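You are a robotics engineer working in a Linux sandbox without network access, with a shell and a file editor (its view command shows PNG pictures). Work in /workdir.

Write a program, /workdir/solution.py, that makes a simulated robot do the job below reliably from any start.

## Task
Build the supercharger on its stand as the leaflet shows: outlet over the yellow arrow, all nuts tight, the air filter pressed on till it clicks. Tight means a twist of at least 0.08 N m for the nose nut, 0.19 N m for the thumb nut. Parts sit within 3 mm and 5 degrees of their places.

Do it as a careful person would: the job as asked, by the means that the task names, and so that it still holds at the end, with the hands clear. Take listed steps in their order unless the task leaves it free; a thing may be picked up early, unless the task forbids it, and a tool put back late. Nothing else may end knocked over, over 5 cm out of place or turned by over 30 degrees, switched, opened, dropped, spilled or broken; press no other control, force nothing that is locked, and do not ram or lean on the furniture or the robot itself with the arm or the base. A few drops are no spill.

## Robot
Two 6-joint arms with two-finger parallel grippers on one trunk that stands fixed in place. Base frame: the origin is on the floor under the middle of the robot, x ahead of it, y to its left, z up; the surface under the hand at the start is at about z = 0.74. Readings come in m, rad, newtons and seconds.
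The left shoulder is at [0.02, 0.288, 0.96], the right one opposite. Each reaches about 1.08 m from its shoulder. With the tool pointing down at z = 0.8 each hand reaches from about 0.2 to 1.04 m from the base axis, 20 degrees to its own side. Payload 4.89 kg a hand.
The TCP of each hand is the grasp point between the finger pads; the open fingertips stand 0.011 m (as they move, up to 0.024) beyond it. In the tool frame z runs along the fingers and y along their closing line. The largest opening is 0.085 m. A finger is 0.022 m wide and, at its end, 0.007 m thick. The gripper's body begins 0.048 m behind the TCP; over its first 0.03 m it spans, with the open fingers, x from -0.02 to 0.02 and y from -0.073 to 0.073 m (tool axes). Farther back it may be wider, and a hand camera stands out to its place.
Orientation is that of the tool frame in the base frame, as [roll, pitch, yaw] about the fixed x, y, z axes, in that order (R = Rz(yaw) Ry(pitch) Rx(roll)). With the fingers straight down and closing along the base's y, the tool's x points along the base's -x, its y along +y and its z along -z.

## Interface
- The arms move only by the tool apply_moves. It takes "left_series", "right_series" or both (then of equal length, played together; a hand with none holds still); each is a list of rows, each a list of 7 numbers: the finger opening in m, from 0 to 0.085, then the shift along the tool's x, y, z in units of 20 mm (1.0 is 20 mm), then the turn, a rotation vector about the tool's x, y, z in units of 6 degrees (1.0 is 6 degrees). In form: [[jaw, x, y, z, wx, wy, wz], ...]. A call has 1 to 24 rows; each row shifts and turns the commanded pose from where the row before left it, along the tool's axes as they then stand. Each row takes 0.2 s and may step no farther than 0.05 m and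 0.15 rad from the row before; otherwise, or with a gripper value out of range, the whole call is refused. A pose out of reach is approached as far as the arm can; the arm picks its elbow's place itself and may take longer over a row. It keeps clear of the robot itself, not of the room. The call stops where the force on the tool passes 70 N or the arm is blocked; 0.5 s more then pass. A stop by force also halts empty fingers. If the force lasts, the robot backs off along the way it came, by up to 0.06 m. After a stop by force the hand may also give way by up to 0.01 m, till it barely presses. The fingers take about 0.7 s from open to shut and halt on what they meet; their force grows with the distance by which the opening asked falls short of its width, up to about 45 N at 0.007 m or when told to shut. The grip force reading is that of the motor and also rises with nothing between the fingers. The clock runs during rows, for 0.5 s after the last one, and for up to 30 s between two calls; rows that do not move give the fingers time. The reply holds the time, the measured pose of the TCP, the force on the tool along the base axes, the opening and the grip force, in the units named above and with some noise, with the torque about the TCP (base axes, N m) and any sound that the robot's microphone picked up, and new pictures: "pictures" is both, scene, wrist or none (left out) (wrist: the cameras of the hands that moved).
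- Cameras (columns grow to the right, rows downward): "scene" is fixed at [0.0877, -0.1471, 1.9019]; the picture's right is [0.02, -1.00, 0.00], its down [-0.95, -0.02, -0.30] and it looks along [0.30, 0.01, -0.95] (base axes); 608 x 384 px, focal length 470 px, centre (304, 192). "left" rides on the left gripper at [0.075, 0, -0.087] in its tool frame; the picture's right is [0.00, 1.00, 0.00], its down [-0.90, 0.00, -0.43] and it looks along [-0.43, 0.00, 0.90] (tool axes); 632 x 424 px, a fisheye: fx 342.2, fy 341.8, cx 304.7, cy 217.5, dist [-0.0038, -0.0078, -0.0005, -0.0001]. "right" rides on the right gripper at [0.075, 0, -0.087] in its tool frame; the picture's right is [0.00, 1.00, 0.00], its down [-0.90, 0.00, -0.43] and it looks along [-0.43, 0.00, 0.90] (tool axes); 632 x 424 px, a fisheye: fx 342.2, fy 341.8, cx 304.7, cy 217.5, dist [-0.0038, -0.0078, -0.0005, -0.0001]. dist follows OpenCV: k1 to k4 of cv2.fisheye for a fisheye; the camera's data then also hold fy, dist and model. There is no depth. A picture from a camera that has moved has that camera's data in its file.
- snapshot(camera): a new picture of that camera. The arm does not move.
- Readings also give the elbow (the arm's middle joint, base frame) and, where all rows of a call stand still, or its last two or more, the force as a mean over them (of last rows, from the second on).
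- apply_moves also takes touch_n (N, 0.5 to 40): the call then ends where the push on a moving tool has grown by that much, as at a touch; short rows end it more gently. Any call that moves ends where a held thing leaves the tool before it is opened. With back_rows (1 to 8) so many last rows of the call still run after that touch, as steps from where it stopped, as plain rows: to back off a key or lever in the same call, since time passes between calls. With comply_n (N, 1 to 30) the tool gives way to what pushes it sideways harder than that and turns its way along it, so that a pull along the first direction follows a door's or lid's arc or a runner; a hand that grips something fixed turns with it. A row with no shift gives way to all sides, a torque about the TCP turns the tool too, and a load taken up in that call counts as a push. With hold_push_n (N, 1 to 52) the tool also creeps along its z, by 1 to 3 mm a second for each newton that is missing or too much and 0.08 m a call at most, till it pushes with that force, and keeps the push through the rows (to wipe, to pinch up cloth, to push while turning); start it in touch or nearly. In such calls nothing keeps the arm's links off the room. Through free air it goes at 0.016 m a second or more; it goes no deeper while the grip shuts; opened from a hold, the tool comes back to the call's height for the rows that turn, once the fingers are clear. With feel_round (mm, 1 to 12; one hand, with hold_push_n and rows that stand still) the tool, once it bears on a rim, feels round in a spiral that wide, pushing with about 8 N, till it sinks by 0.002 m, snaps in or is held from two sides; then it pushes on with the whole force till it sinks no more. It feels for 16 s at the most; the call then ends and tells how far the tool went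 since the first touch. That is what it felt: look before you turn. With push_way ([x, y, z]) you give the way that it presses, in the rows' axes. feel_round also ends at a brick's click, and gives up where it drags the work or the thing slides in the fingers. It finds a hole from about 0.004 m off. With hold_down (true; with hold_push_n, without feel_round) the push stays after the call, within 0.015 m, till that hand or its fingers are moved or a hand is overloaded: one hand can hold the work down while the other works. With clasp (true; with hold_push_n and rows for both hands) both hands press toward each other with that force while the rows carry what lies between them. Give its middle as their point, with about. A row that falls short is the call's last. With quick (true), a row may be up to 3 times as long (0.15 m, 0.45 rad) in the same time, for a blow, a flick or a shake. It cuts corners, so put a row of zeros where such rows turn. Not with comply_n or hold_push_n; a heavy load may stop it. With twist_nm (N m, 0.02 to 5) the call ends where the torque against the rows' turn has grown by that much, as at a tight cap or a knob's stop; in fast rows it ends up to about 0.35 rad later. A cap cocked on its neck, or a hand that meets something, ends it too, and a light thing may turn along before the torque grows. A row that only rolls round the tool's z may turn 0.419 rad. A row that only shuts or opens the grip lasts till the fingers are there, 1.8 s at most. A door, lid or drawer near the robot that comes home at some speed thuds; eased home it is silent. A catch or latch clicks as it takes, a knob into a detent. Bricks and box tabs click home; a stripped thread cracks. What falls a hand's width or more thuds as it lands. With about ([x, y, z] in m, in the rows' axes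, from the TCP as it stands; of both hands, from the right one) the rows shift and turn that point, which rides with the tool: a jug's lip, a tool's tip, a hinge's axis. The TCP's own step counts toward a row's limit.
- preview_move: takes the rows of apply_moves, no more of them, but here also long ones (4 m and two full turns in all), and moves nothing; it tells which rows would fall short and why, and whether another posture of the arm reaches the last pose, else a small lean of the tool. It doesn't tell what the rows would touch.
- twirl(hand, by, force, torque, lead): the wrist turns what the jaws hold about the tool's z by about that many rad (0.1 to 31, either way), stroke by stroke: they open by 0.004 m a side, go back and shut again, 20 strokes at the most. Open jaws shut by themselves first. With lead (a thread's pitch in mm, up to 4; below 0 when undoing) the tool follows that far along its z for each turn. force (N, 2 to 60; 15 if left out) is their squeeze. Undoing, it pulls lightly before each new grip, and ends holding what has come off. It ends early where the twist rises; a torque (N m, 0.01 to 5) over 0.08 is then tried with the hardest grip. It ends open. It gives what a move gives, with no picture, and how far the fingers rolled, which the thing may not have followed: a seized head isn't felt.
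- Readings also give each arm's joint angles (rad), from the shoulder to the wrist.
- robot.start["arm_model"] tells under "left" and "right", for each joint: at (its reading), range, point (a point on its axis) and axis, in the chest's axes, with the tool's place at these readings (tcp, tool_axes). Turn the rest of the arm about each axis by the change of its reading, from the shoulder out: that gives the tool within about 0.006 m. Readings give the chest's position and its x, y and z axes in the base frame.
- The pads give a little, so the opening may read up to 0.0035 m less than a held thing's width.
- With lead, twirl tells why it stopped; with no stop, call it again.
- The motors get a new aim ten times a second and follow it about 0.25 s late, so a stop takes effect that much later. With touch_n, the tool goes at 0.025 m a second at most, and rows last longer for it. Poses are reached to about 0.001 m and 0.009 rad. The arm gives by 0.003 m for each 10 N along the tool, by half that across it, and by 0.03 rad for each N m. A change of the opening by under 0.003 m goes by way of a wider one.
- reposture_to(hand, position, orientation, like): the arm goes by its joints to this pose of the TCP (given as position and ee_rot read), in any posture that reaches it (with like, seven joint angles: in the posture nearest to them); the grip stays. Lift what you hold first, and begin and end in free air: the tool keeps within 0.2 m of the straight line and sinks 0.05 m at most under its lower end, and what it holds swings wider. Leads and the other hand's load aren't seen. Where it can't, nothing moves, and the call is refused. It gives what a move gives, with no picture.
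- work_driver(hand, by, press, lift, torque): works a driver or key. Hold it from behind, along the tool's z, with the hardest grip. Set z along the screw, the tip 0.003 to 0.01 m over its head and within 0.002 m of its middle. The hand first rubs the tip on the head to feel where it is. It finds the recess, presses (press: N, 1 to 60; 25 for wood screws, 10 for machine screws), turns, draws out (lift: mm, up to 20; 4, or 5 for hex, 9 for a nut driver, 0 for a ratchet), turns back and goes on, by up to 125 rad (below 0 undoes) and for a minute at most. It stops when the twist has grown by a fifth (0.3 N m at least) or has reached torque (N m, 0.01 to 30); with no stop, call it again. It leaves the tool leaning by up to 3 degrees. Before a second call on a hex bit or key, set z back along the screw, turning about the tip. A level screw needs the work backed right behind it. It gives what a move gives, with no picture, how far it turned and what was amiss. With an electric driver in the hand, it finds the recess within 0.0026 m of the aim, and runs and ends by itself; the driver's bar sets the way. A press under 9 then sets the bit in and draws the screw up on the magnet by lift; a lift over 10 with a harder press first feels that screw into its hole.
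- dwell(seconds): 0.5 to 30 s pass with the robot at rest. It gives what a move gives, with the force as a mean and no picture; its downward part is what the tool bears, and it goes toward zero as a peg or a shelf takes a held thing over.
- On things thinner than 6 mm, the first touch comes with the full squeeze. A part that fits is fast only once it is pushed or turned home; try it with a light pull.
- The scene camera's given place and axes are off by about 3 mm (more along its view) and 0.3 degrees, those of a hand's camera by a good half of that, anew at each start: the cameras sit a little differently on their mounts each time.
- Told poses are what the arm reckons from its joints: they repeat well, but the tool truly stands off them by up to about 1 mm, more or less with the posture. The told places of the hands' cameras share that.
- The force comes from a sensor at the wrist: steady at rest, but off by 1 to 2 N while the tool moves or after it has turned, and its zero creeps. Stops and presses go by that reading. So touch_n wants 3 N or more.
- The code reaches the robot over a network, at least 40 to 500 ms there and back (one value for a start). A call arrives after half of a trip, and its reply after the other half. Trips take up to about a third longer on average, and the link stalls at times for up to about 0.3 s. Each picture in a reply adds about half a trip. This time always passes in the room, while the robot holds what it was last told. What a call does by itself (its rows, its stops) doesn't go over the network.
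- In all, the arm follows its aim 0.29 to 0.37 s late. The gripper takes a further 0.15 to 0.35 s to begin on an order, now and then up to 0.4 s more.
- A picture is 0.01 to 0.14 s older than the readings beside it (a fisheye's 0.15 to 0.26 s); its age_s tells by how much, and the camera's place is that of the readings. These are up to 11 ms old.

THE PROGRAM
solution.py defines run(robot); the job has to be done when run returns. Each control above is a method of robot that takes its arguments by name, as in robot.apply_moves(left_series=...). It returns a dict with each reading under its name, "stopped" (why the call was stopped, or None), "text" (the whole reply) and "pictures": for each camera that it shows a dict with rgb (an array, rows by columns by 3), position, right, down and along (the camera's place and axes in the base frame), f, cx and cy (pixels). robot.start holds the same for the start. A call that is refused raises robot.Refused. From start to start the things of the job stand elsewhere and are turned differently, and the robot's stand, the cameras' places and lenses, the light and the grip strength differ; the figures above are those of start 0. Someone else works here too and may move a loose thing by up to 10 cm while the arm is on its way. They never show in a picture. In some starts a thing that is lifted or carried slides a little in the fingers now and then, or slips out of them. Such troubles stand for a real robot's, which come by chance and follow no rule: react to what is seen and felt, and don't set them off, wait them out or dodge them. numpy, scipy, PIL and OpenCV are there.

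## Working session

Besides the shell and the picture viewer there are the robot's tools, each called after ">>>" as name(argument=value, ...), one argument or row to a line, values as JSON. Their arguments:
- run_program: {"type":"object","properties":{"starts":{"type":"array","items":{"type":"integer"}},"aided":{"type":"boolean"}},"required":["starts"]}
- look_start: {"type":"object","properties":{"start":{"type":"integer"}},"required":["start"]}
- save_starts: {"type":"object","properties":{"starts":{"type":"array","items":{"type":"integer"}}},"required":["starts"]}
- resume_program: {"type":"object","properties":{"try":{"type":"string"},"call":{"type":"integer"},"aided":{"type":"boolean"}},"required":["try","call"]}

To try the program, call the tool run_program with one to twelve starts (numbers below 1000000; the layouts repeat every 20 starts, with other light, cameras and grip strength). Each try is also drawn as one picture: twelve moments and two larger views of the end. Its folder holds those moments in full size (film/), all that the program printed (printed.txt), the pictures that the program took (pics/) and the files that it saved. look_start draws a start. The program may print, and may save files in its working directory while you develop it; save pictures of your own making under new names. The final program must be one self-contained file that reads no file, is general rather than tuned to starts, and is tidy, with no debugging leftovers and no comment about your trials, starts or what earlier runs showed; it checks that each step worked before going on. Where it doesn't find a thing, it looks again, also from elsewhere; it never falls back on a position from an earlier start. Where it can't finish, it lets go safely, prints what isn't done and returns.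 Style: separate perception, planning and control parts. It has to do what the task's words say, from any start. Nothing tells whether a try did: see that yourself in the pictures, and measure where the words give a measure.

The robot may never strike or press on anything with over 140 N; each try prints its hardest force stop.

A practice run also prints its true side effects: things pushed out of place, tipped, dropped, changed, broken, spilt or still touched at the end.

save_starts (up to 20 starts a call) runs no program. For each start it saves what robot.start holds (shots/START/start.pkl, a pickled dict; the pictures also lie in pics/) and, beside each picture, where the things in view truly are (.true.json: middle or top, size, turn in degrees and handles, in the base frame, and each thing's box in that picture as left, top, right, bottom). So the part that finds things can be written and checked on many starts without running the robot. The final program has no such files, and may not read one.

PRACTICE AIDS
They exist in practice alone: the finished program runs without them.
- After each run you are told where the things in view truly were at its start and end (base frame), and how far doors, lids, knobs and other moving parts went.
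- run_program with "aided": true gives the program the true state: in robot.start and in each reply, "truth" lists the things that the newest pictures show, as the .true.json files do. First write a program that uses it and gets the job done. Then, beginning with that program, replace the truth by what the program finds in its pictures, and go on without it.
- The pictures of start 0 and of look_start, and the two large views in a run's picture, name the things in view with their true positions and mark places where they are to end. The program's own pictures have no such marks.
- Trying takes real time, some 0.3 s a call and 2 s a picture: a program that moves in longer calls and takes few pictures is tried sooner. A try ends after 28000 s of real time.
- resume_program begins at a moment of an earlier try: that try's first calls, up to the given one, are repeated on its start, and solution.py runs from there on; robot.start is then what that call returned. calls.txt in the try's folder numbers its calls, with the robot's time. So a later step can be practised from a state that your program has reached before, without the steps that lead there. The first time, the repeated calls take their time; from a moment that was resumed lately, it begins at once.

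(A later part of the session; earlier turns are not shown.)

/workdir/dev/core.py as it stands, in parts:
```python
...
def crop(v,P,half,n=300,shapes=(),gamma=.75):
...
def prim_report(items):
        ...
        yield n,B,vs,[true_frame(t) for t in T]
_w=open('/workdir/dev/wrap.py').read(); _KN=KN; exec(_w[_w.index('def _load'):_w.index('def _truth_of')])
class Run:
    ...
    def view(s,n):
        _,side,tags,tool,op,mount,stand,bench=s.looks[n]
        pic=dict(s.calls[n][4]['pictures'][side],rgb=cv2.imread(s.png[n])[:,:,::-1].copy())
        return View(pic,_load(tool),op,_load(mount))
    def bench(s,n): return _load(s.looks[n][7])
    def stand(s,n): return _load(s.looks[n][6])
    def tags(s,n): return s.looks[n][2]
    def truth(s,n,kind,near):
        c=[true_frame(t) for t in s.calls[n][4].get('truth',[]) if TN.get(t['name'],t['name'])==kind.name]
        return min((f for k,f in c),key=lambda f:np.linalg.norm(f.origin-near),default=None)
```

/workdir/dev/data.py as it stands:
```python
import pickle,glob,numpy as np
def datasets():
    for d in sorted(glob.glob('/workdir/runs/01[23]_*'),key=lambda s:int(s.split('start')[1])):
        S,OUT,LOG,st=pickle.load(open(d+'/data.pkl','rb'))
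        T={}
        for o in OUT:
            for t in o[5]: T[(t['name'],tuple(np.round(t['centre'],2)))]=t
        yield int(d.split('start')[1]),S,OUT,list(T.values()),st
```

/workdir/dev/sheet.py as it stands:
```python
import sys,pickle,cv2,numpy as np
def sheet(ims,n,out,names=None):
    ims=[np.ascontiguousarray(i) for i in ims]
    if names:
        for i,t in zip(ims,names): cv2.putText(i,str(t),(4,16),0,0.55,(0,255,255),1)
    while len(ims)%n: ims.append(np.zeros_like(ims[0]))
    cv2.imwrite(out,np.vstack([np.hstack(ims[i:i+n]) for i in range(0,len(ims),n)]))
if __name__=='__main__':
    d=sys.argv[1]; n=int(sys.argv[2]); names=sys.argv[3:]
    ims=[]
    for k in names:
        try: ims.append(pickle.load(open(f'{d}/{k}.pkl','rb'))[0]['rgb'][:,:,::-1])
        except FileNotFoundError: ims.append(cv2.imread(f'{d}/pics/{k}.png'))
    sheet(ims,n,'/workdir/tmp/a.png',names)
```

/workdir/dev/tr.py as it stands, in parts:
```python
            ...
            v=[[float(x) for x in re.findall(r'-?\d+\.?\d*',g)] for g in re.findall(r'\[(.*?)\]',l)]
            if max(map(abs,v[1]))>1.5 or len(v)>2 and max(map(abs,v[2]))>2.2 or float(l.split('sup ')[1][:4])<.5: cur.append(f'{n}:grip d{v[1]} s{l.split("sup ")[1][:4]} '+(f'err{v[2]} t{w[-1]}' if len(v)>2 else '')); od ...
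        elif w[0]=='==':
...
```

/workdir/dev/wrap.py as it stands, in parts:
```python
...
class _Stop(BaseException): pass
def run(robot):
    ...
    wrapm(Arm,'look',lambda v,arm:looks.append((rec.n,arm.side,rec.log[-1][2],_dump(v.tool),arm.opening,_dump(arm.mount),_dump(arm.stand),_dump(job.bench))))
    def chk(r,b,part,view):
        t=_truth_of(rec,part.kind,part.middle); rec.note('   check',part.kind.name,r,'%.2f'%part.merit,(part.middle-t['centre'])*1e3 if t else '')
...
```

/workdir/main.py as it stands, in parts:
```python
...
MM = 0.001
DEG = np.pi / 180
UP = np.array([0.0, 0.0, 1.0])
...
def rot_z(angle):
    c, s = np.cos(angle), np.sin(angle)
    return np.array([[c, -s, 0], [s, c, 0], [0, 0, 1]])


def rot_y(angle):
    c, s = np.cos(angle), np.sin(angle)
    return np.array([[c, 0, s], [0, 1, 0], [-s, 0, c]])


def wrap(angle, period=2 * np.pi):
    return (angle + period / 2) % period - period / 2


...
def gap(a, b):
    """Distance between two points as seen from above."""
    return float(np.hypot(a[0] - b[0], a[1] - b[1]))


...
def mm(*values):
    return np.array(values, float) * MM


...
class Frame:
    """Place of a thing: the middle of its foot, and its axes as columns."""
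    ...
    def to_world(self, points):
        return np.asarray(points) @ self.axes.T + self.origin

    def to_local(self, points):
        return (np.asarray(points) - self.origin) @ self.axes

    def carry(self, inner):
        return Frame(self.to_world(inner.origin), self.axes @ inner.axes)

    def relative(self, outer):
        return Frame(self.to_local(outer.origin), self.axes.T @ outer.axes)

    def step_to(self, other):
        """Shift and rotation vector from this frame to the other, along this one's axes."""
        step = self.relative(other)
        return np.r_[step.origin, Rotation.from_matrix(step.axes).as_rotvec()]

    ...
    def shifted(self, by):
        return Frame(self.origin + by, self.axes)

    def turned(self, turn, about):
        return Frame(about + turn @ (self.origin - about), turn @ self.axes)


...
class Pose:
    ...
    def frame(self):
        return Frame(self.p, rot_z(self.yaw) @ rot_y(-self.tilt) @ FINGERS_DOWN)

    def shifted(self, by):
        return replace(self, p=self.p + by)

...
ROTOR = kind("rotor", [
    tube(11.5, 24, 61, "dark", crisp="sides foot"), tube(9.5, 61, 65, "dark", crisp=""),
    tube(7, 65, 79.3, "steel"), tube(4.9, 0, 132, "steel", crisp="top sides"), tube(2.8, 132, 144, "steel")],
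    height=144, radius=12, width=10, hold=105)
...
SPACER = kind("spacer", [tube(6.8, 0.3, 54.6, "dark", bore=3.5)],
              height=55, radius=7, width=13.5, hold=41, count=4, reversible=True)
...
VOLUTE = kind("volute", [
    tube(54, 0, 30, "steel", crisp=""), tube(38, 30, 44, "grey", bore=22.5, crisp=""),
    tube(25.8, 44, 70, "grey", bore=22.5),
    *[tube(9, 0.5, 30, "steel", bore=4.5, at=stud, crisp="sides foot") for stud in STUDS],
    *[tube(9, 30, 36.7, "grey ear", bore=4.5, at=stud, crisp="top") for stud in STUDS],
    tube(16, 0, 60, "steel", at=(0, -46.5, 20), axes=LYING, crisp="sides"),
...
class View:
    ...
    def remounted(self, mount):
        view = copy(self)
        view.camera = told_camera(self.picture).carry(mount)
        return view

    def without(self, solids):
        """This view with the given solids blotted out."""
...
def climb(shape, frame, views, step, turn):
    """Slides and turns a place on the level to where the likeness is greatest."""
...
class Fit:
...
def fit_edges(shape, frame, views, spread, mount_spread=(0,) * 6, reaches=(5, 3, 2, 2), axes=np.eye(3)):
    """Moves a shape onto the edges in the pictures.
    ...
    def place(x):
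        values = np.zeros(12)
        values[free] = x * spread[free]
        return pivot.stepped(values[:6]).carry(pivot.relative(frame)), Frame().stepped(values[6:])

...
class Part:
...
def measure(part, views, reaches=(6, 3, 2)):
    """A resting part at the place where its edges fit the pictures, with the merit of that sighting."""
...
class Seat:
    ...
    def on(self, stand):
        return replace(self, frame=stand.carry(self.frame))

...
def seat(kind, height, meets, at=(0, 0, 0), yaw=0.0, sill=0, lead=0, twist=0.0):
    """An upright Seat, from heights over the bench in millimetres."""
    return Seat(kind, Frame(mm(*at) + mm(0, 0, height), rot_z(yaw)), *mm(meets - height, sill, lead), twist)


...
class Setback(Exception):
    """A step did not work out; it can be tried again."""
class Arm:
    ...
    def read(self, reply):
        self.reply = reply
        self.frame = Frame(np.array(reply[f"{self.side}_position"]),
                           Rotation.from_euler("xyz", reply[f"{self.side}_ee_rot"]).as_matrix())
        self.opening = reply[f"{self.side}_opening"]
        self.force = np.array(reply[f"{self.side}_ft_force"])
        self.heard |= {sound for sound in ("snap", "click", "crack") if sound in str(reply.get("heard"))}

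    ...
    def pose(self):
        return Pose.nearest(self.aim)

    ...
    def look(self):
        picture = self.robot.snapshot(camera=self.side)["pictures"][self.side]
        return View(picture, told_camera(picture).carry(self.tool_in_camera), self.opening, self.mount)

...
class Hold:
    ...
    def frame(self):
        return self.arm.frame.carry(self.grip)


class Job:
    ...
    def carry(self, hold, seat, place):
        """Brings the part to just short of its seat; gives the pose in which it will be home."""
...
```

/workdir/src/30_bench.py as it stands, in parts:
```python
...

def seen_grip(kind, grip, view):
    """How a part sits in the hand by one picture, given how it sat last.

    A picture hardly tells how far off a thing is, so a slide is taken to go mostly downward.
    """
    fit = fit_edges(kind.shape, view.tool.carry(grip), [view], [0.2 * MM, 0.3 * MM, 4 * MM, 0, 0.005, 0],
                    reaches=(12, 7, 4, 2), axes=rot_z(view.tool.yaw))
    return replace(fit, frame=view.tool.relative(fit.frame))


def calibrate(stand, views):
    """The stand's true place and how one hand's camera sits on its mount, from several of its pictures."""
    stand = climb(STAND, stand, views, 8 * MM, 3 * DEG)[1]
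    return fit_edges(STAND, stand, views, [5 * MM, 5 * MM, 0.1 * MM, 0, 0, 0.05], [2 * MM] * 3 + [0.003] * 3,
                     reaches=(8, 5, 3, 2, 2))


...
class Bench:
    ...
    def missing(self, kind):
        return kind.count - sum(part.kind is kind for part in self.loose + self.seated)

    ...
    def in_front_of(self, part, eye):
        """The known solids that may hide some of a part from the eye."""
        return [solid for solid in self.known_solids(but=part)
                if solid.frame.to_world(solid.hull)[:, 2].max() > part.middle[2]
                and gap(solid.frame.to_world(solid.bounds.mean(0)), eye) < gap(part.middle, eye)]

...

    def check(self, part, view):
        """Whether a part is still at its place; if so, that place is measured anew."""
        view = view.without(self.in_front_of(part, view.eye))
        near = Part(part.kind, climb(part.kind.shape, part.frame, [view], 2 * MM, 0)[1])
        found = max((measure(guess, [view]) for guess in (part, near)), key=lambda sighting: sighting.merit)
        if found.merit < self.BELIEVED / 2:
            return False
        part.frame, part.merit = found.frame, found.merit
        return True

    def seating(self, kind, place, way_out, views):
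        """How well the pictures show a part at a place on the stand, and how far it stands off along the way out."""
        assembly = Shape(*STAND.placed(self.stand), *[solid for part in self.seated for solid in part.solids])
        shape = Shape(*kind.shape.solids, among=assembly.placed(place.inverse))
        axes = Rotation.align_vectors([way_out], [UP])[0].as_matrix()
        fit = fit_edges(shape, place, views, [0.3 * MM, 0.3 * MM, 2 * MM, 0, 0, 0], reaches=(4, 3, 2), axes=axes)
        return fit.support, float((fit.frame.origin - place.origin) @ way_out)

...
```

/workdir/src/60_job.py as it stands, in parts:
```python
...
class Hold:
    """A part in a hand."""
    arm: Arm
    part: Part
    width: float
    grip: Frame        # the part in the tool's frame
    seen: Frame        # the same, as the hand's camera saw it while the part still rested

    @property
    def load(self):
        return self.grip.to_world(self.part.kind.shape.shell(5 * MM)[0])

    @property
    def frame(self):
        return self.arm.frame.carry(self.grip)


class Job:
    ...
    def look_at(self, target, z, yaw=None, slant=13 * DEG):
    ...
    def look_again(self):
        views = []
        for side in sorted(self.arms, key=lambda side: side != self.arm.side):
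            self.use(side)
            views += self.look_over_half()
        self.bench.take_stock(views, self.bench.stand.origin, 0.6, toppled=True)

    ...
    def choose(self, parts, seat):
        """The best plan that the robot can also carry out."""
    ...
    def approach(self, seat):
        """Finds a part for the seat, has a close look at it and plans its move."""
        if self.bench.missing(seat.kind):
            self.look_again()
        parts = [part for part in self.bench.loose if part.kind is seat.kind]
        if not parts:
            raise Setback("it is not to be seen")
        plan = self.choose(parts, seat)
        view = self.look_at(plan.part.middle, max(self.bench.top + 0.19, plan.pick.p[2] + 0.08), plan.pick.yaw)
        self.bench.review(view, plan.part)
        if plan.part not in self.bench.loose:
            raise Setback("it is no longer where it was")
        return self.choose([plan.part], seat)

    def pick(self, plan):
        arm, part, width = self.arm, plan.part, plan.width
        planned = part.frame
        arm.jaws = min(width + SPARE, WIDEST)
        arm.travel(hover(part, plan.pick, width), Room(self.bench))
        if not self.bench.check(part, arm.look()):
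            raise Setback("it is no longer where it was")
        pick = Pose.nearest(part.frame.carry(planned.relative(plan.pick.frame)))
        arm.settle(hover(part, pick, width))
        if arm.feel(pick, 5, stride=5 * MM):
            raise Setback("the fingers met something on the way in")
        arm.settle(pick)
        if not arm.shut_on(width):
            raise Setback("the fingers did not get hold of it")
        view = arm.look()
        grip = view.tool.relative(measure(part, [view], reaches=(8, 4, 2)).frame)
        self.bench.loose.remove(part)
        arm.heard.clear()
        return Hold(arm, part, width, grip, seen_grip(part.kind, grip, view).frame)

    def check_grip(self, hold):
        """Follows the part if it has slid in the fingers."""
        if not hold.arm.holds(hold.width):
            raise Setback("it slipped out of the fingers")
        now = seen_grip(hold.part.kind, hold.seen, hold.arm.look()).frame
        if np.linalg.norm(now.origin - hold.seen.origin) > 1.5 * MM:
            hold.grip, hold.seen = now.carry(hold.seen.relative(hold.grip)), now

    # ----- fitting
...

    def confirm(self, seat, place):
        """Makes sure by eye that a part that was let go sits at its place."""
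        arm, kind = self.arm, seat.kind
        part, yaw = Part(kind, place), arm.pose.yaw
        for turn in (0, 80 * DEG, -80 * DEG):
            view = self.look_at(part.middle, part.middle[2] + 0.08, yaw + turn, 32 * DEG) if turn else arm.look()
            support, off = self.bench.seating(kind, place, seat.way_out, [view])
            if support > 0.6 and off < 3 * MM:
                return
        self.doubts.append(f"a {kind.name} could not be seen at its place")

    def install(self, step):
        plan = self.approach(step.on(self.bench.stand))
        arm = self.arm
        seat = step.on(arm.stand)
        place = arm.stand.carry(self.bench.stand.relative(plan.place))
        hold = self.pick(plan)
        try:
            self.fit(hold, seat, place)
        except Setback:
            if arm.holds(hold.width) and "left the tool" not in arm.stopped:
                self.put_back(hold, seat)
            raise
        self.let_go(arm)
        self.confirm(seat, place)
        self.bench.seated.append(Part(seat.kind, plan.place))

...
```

View /workdir/runs/020_start2/film.png

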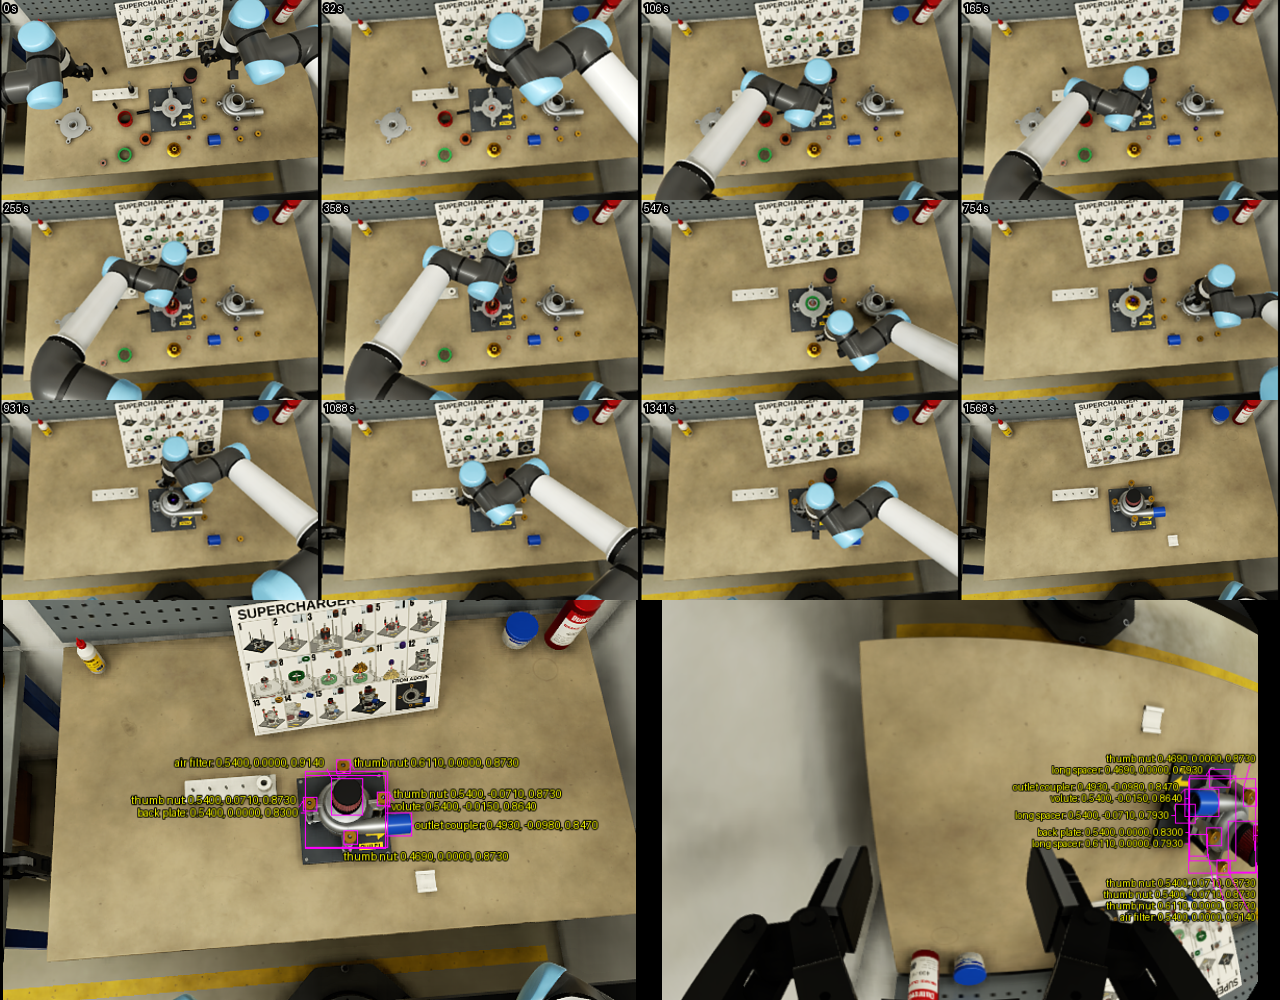

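```bash
cd /workdir && sed -i "s/max(map(abs,v\[2\]))>2.2 or/2.2<max(map(abs,v[2]))<(60 if 'volute' not in l else 0) or w[-1] not in ('0','1','90','89') and len(v)>2 or/" dev/tr.py; grep -E "^(5[5-9]|44[0-4]|21[0-3]) " runs/020_start2/trace.txt | cut -c1-125; rm -f tmp/a.png; cat > tmp/a.py <<'E'
exec(open("dev/core.py").read())
R=Run('020'); ims=[]
for n in [n for n in R.looks if 191<n<209]:
    v=R.view(n); B=R.bench(n); t=R.truth(n,SPACER,np.array([.589,-.017,.75]) if n<206 else v.tool.origin); p=[p for p in B.loose if p.kind is SPACER]
    print(n,t.origin,[q.frame.origin*1e3 for q in p])
    ims.append(crop(v,t.to_world(UP*.027),.055,320,[(SPACER.shape,q.frame) for q in p] if n<206 else [(SPACER.shape,v.tool.carry(R.grips[n][2]))],.6))
ims=[np.hstack(ims)]
ims.append(np.hstack([crop(R.view(n),R.view(n).tool.to_world(mm(0,0,40)),.075,640,[(VOLUTE.shape,R.view(n).tool.carry(R.grips[434][2]))])[100:520] for n in (434,438)]))
cv2.imwrite('tmp/a.png',np.vstack([i[:,:1280] for i in ims]))
E
python3 tmp/a.py
```

```text
55 t109 move<feel<slide_on l n10 p[539.2   1.5 879.1] F[-0.3 -0.6 -1.8] T[100 -40 -10] o9.9
56 t111 move<feel<slide_on l n1 p[539.3   1.3 877.9] F[0.4 0.9 2.7] T[-90  60  40] o9.9
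57 t112 move<feel<slide_on l n5 p[539.1   1.  877.9] F[ 0.4 -0.4  0.2] T[  0 -50 -10] o9.9 stopped=stopped in row 4 (left han
58 t127 feel_round<slide_on<so l n2 p[535.2  -0.9 870.9] F[ 0.3 -0.3 -1.9] T[-10 -20 -20] o9.9 stopped=stopped in row 2 (left
59 t128 move<feel<slide_on l n2 p[536.1  -0.2 870.6] F[1.  3.1 4.4] T[ 370 -140  -10] o9.9
210 t384 move<feel<slide_on l n10 p[538.8 -70.1 948.5] F[ 0.  -0.4  0.8] T[30 20  0] o12.7 stopped=stopped in row 8 (left han
211 t386 move<feel<slide_on l n7 p[538.8 -70.  948.5] F[-0.3  0.   1.1] T[-40 -20   0] o12.7 stopped=stopped in row 4 (left h
212 t398 feel_round<slide_on<so l n2 p[542.8 -72.5 867.9] F[ 0.1 -0.1 -0.5] T[-30 -20  10] o12.7 the left tool went since the
213 t400 move<feel<slide_on l n5 p[543.2 -72.3 844.2] F[ 0.  -0.1  0.1] T[ 30 -20 -10] o12.7
440 t769 move<feel<slide_on r n11 p[539.6   0.9 951.7] F[0.4 1.5 0.3] T[-160    0   20] o51.2
441 t771 move<feel<slide_on r n10 p[539.    0.2 949.2] F[-0.8  0.4 -4. ] T[-10 -20 -40] o51.2 stopped=stopped in row 3 (right
442 t772 move<feel<slide_on r n9 p[538.9  -0.2 948.5] F[-0.9 -0.9 -4.6] T[  10   50 -140] o51.2 stopped=stopped in row 3 (rig
443 t784 feel_round<slide_on<so r n2 p[538.9   0.3 896.6] F[-0.3 -1.4 -2. ] T[  10 -110    0] o51.5 stopped=stopped in row 2 
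444 t786 move<feel<slide_on r n1 p[538.9   0.2 896.6] F[ 0.6 -0.7 -3.3] T[-10  50  10] o51.5
194 [ 0.59 -0.02  0.75] [array([588.82, -16.72, 750.  ])]
198 [ 0.59 -0.02  0.75] [array([588.93, -15.79, 750.  ])]
204 [ 0.59 -0.02  0.75] [array([592.4 , -15.15, 750.  ])]
208 [ 0.54 -0.07  0.9 ] []
```

View /workdir/tmp/a.png

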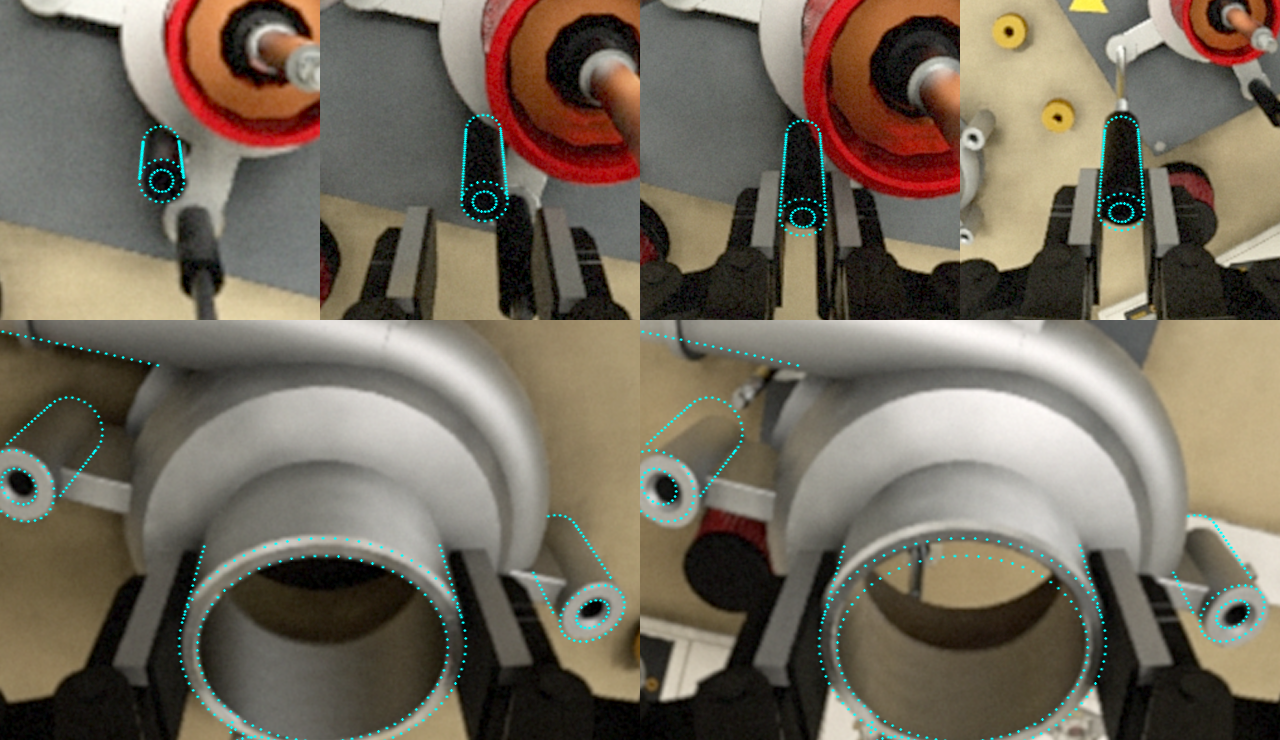

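```bash
cd /workdir && rm -f tmp/a.png; cat > tmp/a.py <<'E'
exec(open("dev/core.py").read())
items=[];ims=[]
for d,off in (('016',(.54,-.1)),('020',(.54,0))):
    R=Run(d)
    for n in R.looks:
        if 36<n<63:
            v=R.view(n); S=R.stand(n); tg=R.tags(n)
            if 'check_grip' in tg: continue
            f=Frame(S.origin+mm(0,0,2)) if tg[1] in('confirm',) or tg[2]=='install' and tg[1]=='look_at' else Frame(S.origin+mm(85,165,10))
            items.append((ROTOR.shape,f,v)); F=measure(Part(ROTOR,f),[v],(8,4,2)); print(n,tg[1:3],(F.frame.origin-f.origin)@v.tool.axes*1e3,F.merit)
            if d=='020': ims.append(crop(v,f.to_world(UP*.09),.06,400,[(ROTOR.shape,f)]))
prim_report(items)
cv2.imwrite('tmp/a.png',np.hstack(ims))
E
python3 tmp/a.py
```

```text
39 ['look_at', 'approach'] [ 0.5  -0.05  0.  ] 0.4156431452199664
43 ['pick', 'install'] [ 0.51 -0.17  0.  ] 0.5317379047631718
48 ['pick', 'install'] [-0.25  0.21 -0.  ] 0.5612942042000681
61 ['look_at', 'install'] [ 0.58 -0.35 -0.  ] 0.5449486637525306
39 ['look_at', 'approach'] [ 0.14 -0.32  0.  ] 0.4387589450767537
43 ['pick', 'install'] [-0.07 -0.27  0.  ] 0.5467972188246077
47 ['pick', 'install'] [ 0.04 -0.25  0.  ] 0.5355029608765611
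62 ['confirm', 'install'] [-0.22 -0.12  0.  ] 0.5555014766979294
   r11.5 z24.0 rim n 150 found 1.00 dr,dz [-0.1  0.4] mad 0.22
   r11.5 z42.5 side n 288 found 1.00 dr,dz [ 0.11 -0.  ] mad 0.28
   r7.0 z65.0 rim n 96 found 0.99 dr,dz [0.23 0.93] mad 0.34
   r7.0 z79.3 rim n 126 found 0.98 dr,dz [0.3  0.44] mad 0.31
   r7.0 z72.2 side n 112 found 1.00 dr,dz [0.19 0.  ] mad 0.33
   r4.9 z132.0 rim n 98 found 0.99 dr,dz [ 0.   -0.76] mad 0.74
   r4.9 z66.0 side n 143 found 0.98 dr,dz [0.04 0.  ] mad 0.59
   r2.8 z144.0 rim n 146 found 0.99 dr,dz [-0.19 -0.12] mad 0.66
   r2.8 z138.0 side n 70 found 0.99 dr,dz [-0.18 -0.  ] mad 1.05
```

View /workdir/tmp/a.png

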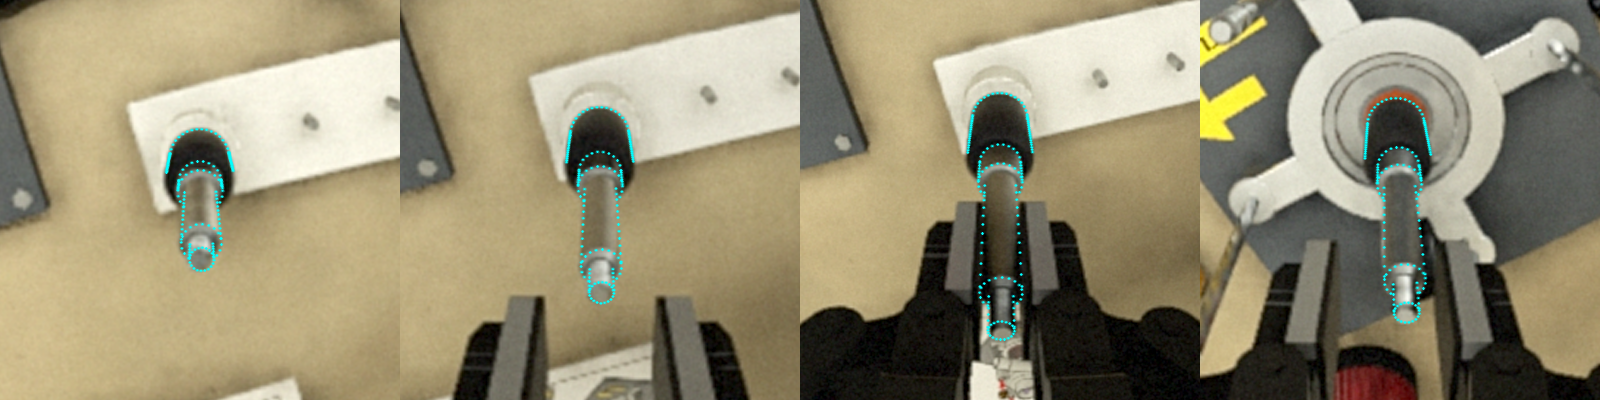

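```bash
cd /workdir && python3 - <<'E'
def sub(f,a,b):
    s=open(f).read(); assert s.count(a)==1,(f,a,s.count(a)); open(f,'w').write(s.replace(a,b))
f='src/30_bench.py'
s=open(f).read(); a=s.index('def seen_grip'); b=s.index('def calibrate')
s=s[:a]+'''def pinched(part, view):
    """Where a resting part is once the pads have shut on it, which moves it only along their closing line."""
    turn = 0.05 if part.kind.symmetry or not part.frame.upright else 0
    frame = part.frame.shifted(-view.tool.axes[:, 1] * view.tool.to_local(part.middle)[1])
    return fit_edges(part.kind.shape, frame, [view], [0.3 * MM, MM, 0, 0, 0, turn], axes=rot_z(view.tool.yaw)).frame


def seen_grip(kind, grip, view, usual=0.0):
    """How a part sits in the hand by one picture, given how it sat last and the support that its edges had then.

    A picture hardly tells how far off a thing is, so a slide is taken to go downward unless that fits badly.
    """
    level, last = rot_z(view.tool.yaw), view.tool.carry(grip)
    fit = fit_edges(kind.shape, last, [view], [0.2 * MM, 0.3 * MM, 4 * MM, 0, 0.005, 0], reaches=(12, 7, 4, 2), axes=level)
    if fit.support < 0.85 * usual:
        pads = view.tool.to_world(mm(0, 0, 10))
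        guesses = [last.turned(level @ rot_y(angle) @ level.T, pads).shifted(-slide * UP)
                   for angle in np.arange(-3, 4) * 5 * DEG for slide in mm(0, 7, 14)]
        fits = [fit_edges(kind.shape, guess, [view], [MM, 0.5 * MM, 3 * MM, 0, 0.04, 0], reaches=(8, 4, 2), axes=level)
                for guess in guesses]
        best = max(fits, key=lambda fit: fit.support - 0.1 * abs(last.step_to(fit.frame)[3:]).max())
        fit = best if best.support > fit.support + 0.15 else fit
    return replace(fit, frame=view.tool.relative(fit.frame))


'''+s[b:]
open(f,'w').write(s)
sub(f,'''    def check(self, part, view):
        """Whether a part is still at its place; if so, that place is measured anew."""
        view = view.without(self.in_front_of(part, view.eye))
        near = Part(part.kind, climb(part.kind.shape, part.frame, [view], 2 * MM, 0)[1])
        found = max((measure(guess, [view]) for guess in (part, near)), key=lambda sighting: sighting.merit)
        if found.merit < self.BELIEVED / 2:
            return False
''','''    def check(self, part, *views):
        """Whether the first picture still shows a part at its place; if so, that place is measured anew in all."""
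        views = [view.without(self.in_front_of(part, view.eye)) for view in views]
        near = Part(part.kind, climb(part.kind.shape, part.frame, views[:1], 2 * MM, 0)[1])
        found = max((measure(guess, views[:1]) for guess in (part, near)), key=lambda sighting: sighting.merit)
        if found.merit < self.BELIEVED / 2:
            return False
        if views[1:] and gap(found.middle, part.middle) < 6 * MM:
            found = measure(part, views)
''')
f='src/60_job.py'
sub(f,'''    seen: Frame        # the same, as the hand's camera saw it while the part still rested
''','''    seen: Fit          # the same, as the hand's camera last saw it
''')
sub(f,'''        parts = [part for part in self.bench.loose if part.kind is seat.kind]
        if not parts:''','''        parts = [part for part in self.bench.loose if part.kind is seat.kind]
        parts = [part for part in parts if gap(part.middle, seat.frame.origin) < 5 * MM] or parts
        if not parts:''')
sub(f,'''        return self.choose([plan.part], seat)

    def pick(self, plan):''','''        return self.choose([plan.part], seat), view

    def pick(self, plan, earlier_view):''')
sub(f,'self.bench.check(part, arm.look())','self.bench.check(part, arm.look(), earlier_view.remounted(arm.mount))')
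sub(f,'earlier_view.remounted(arm.mount)','earlier_view')
sub(f,'view.tool.relative(measure(part, [view], reaches=(8, 4, 2)).frame)','view.tool.relative(pinched(part, view))')
sub(f,'seen_grip(part.kind, grip, view).frame)','seen_grip(part.kind, grip, view))')
sub(f,'''        now = seen_grip(hold.part.kind, hold.seen, hold.arm.look()).frame
        if np.linalg.norm(now.origin - hold.seen.origin) > 1.5 * MM:
            hold.grip, hold.seen = now.carry(hold.seen.relative(hold.grip)), now
''','''        now = seen_grip(hold.part.kind, hold.seen.frame, hold.arm.look(), hold.seen.support)
        if np.linalg.norm(hold.seen.frame.step_to(now.frame) * np.repeat([1, 0.05], 3)) > 1.5 * MM:
            hold.grip, hold.seen = now.frame.carry(hold.seen.frame.relative(hold.grip)), now
''')
s=open(f).read(); a=s.index('    def confirm('); b=s.index('    def install(')
s=s[:a]+'''    def confirm(self, seat, place):
        """Makes sure by eye that a part that was let go sits at its place, from other sides too if need be."""
        kind, middle, yaw = seat.kind, Part(seat.kind, place).middle, self.arm.pose.yaw
        views = []
        for turn in (0, 100 * DEG, -100 * DEG):
            views.append(self.look_at(middle, middle[2] + 0.08, yaw + turn, 32 * DEG) if turn else self.arm.look())
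            support, off = self.bench.seating(kind, place, seat.way_out, views)
            if support > 0.6 and off < 3 * MM:
                return
        along = [(*self.bench.seating(kind, place.shifted(way * seat.way_out), seat.way_out, views), way)
                 for way in np.arange(3 * MM, seat.stroke + 3 * MM, 5 * MM)]
        higher, more, way = max(along)
        if not seat.lead and higher > 0.7 and way + more > 3 * MM and (higher > support + 0.15 or off > 3 * MM):
            self.bench.loose.append(Part(kind, place.shifted((way + more) * seat.way_out)))
            raise Setback("it stuck on its way in")
        self.look_again()
        if not self.bench.missing(kind):
            raise Setback("it fell off")
        self.doubts.append(f"a {kind.name} could not be seen at its place")

'''+s[b:]
open(f,'w').write(s)
sub(f,'plan = self.approach(step.on(self.bench.stand))','plan, view = self.approach(step.on(self.bench.stand))')
sub(f,'hold = self.pick(plan)','hold = self.pick(plan, view)')
sub('dev/wrap.py','def chk(r,b,part,view):','def chk(r,b,part,*view):')
E
cat > tmp/a.py <<'E'
exec(open("dev/core.py").read())
for d in ('016','019','020'):
  R=Run(d); L=sorted(R.looks)
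  for n,(k,g0,g1) in R.grips.items():
    v=R.view(n)
    if 'pick' in R.tags(n):
        a,h=L[L.index(n)-2],L[L.index(n)-1]; B=R.bench(h); p=min((p for p in B.loose if p.kind.name==k.name),key=lambda p:gap(p.middle,v.tool.origin))
        B.check(p,R.view(h),R.view(a)); g=v.tool.relative(pinched(p,v)); F=seen_grip(k,g,v); 
        print(d,n,k.name[-6:],'new-old',(g.origin-g0.origin)*1e3,'%.2f'%F.support,end=' ')
    else:
        t0=time.time(); G=seen_grip(k,F.frame,v,F.support); st=F.frame.step_to(G.frame); print('->',(G.frame.origin-F.frame.origin)*1e3,'%.1f deg'%(np.linalg.norm(st[3:])/DEG),'%.2f'%G.support,'%.1fs'%(time.time()-t0) if time.time()-t0>.5 else '')
E
python3 tmp/a.py 2>&1 | awk 'NR%2==0 || /volute|spacer/'
```

```text
016 74 stator new-old [-0.06  0.01  0.  ] 0.73 -> [-0.05 -0.2   0.18] 0.0 deg 0.83 
016 148 spacer new-old [0.07 0.03 0.  ] 0.78 -> [-0.05 -0.07  0.29] 0.2 deg 0.81 
016 174 spacer new-old [-0.    0.01 -0.  ] 0.81 -> [-0.02 -0.36  0.18] 0.0 deg 0.71 
016 202 spacer new-old [ 0.05 -0.02  0.  ] 0.75 -> [-0.02 -0.33 -0.5 ] 0.4 deg 0.66 
016 227 spacer new-old [0.08 0.06 0.01] 0.78 -> [-0.04  0.09 -0.03] 0.0 deg 0.78 
016 257  plate new-old [-0.01  0.02 -0.  ] 0.82 -> [ 0.03  0.02 -0.09] 0.0 deg 0.80 
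016 314 l ring new-old [-0.04 -0.01 -0.  ] 0.72 -> [-0.19  0.02  0.28] 0.1 deg 0.67 
016 366  wheel new-old [ 0.02 -0.01  0.  ] 0.77 -> [ 0.22 -0.02 -0.07] 0.2 deg 0.78 
019 395 se nut new-old [ 0.01  0.02 -0.  ] 0.80 -> [ 0.1   0.07 -0.14] 0.0 deg 0.80 
019 456 volute new-old [-0.19 -0.    0.  ] 0.71 -> [ 0.06  0.   -0.18] 0.1 deg 0.82 
019 482 mb nut new-old [-0.02  0.13  0.  ] 0.79 -> [-0.11 -0.02  0.29] 0.2 deg 0.81 
019 679 mb nut new-old [ 0.04 -0.01  0.01] 0.77 -> [-0.06 -0.03  0.03] 0.1 deg 0.82 
019 855 oupler new-old [ 0.09 -0.07  0.02] 0.74 -> [-0.59  0.01  0.6 ] 0.3 deg 0.66 
020 47 rotor new-old [-0.02  0.02 -0.  ] 0.89 -> [ 0.06  0.02 -0.2 ] 0.2 deg 0.93 
020 102 jacket new-old [ 0.   -0.01  0.  ] 0.96 -> [-0.08  0.02  0.05] 0.0 deg 0.91 
020 128 spacer new-old [ 0.3  -0.19  0.  ] 0.81 -> [-0.19 -0.07  0.56] 0.2 deg 0.87 
020 152 spacer new-old [ 0.08  0.04 -0.  ] 0.80 -> [-0.05 -0.03  0.18] 0.3 deg 0.74 
020 178 spacer new-old [0.93 0.   0.76] 0.72 -> [-0.58 -0.02 -0.26] 0.1 deg 0.87 
020 204 spacer new-old [3.62 0.44 0.01] 0.57 -> [-0.04 -0.11  0.27] 0.0 deg 0.90 
020 258 earing new-old [ 0.06 -0.01  0.  ] 0.89 -> [ 0.02 -0.05 -0.09] 0.2 deg 0.88 
020 311 collar new-old [ 0.04 -0.    0.  ] 0.79 -> [0.01 0.22 0.47] 0.3 deg 0.77 
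020 359 se nut new-old [ 0.    0.01 -0.  ] 0.75 -> [-0.11 -0.08  0.38] 0.0 deg 0.80 
020 434 volute new-old [ 0.03 -0.   -0.  ] 0.74 -> [-5.75 -0.13  0.88] 4.6 deg 0.56 2.3s
020 459 mb nut new-old [-0.01 -0.05  0.  ] 0.70 -> [-0.09 -0.26  0.32] 0.2 deg 0.88 
020 654 mb nut new-old [ 0.02 -0.02  0.  ] 0.81 -> [-0.07 -0.14  0.3 ] 0.2 deg 0.84 
020 819 oupler new-old [ 1.13 -0.82 -0.3 ] 0.68 -> [-0.1   0.09 -0.04] 0.1 deg 0.68 
```

```bash
cd /workdir && ls && cat mk.sh && wc -l src/*.py
```

```text
__pycache__
dev
main.py
mk.sh
pics
runs
shots
solution.py
src
start0
tmp
#!/bin/bash
# ./mk.sh final | ./mk.sh 'dict(stop=3)' [extra.py]
cd /workdir; cat src/*.py > main.py
if [ "$1" = final ]; then cp main.py solution.py; else { cat main.py; echo; [ -n "$2" ] && cat "$2"; echo "CFG=${1:-dict()}"; cat dev/wrap.py; } > solution.py; fi
python3 -m py_compile solution.py && python3 -m pyflakes main.py 2>/dev/null; wc -l main.py
  297 src/00_head.py
  133 src/10_kit.py
  241 src/20_see.py
  204 src/30_bench.py
  289 src/40_plan.py
  178 src/50_control.py
  344 src/60_job.py
 1686 total
```

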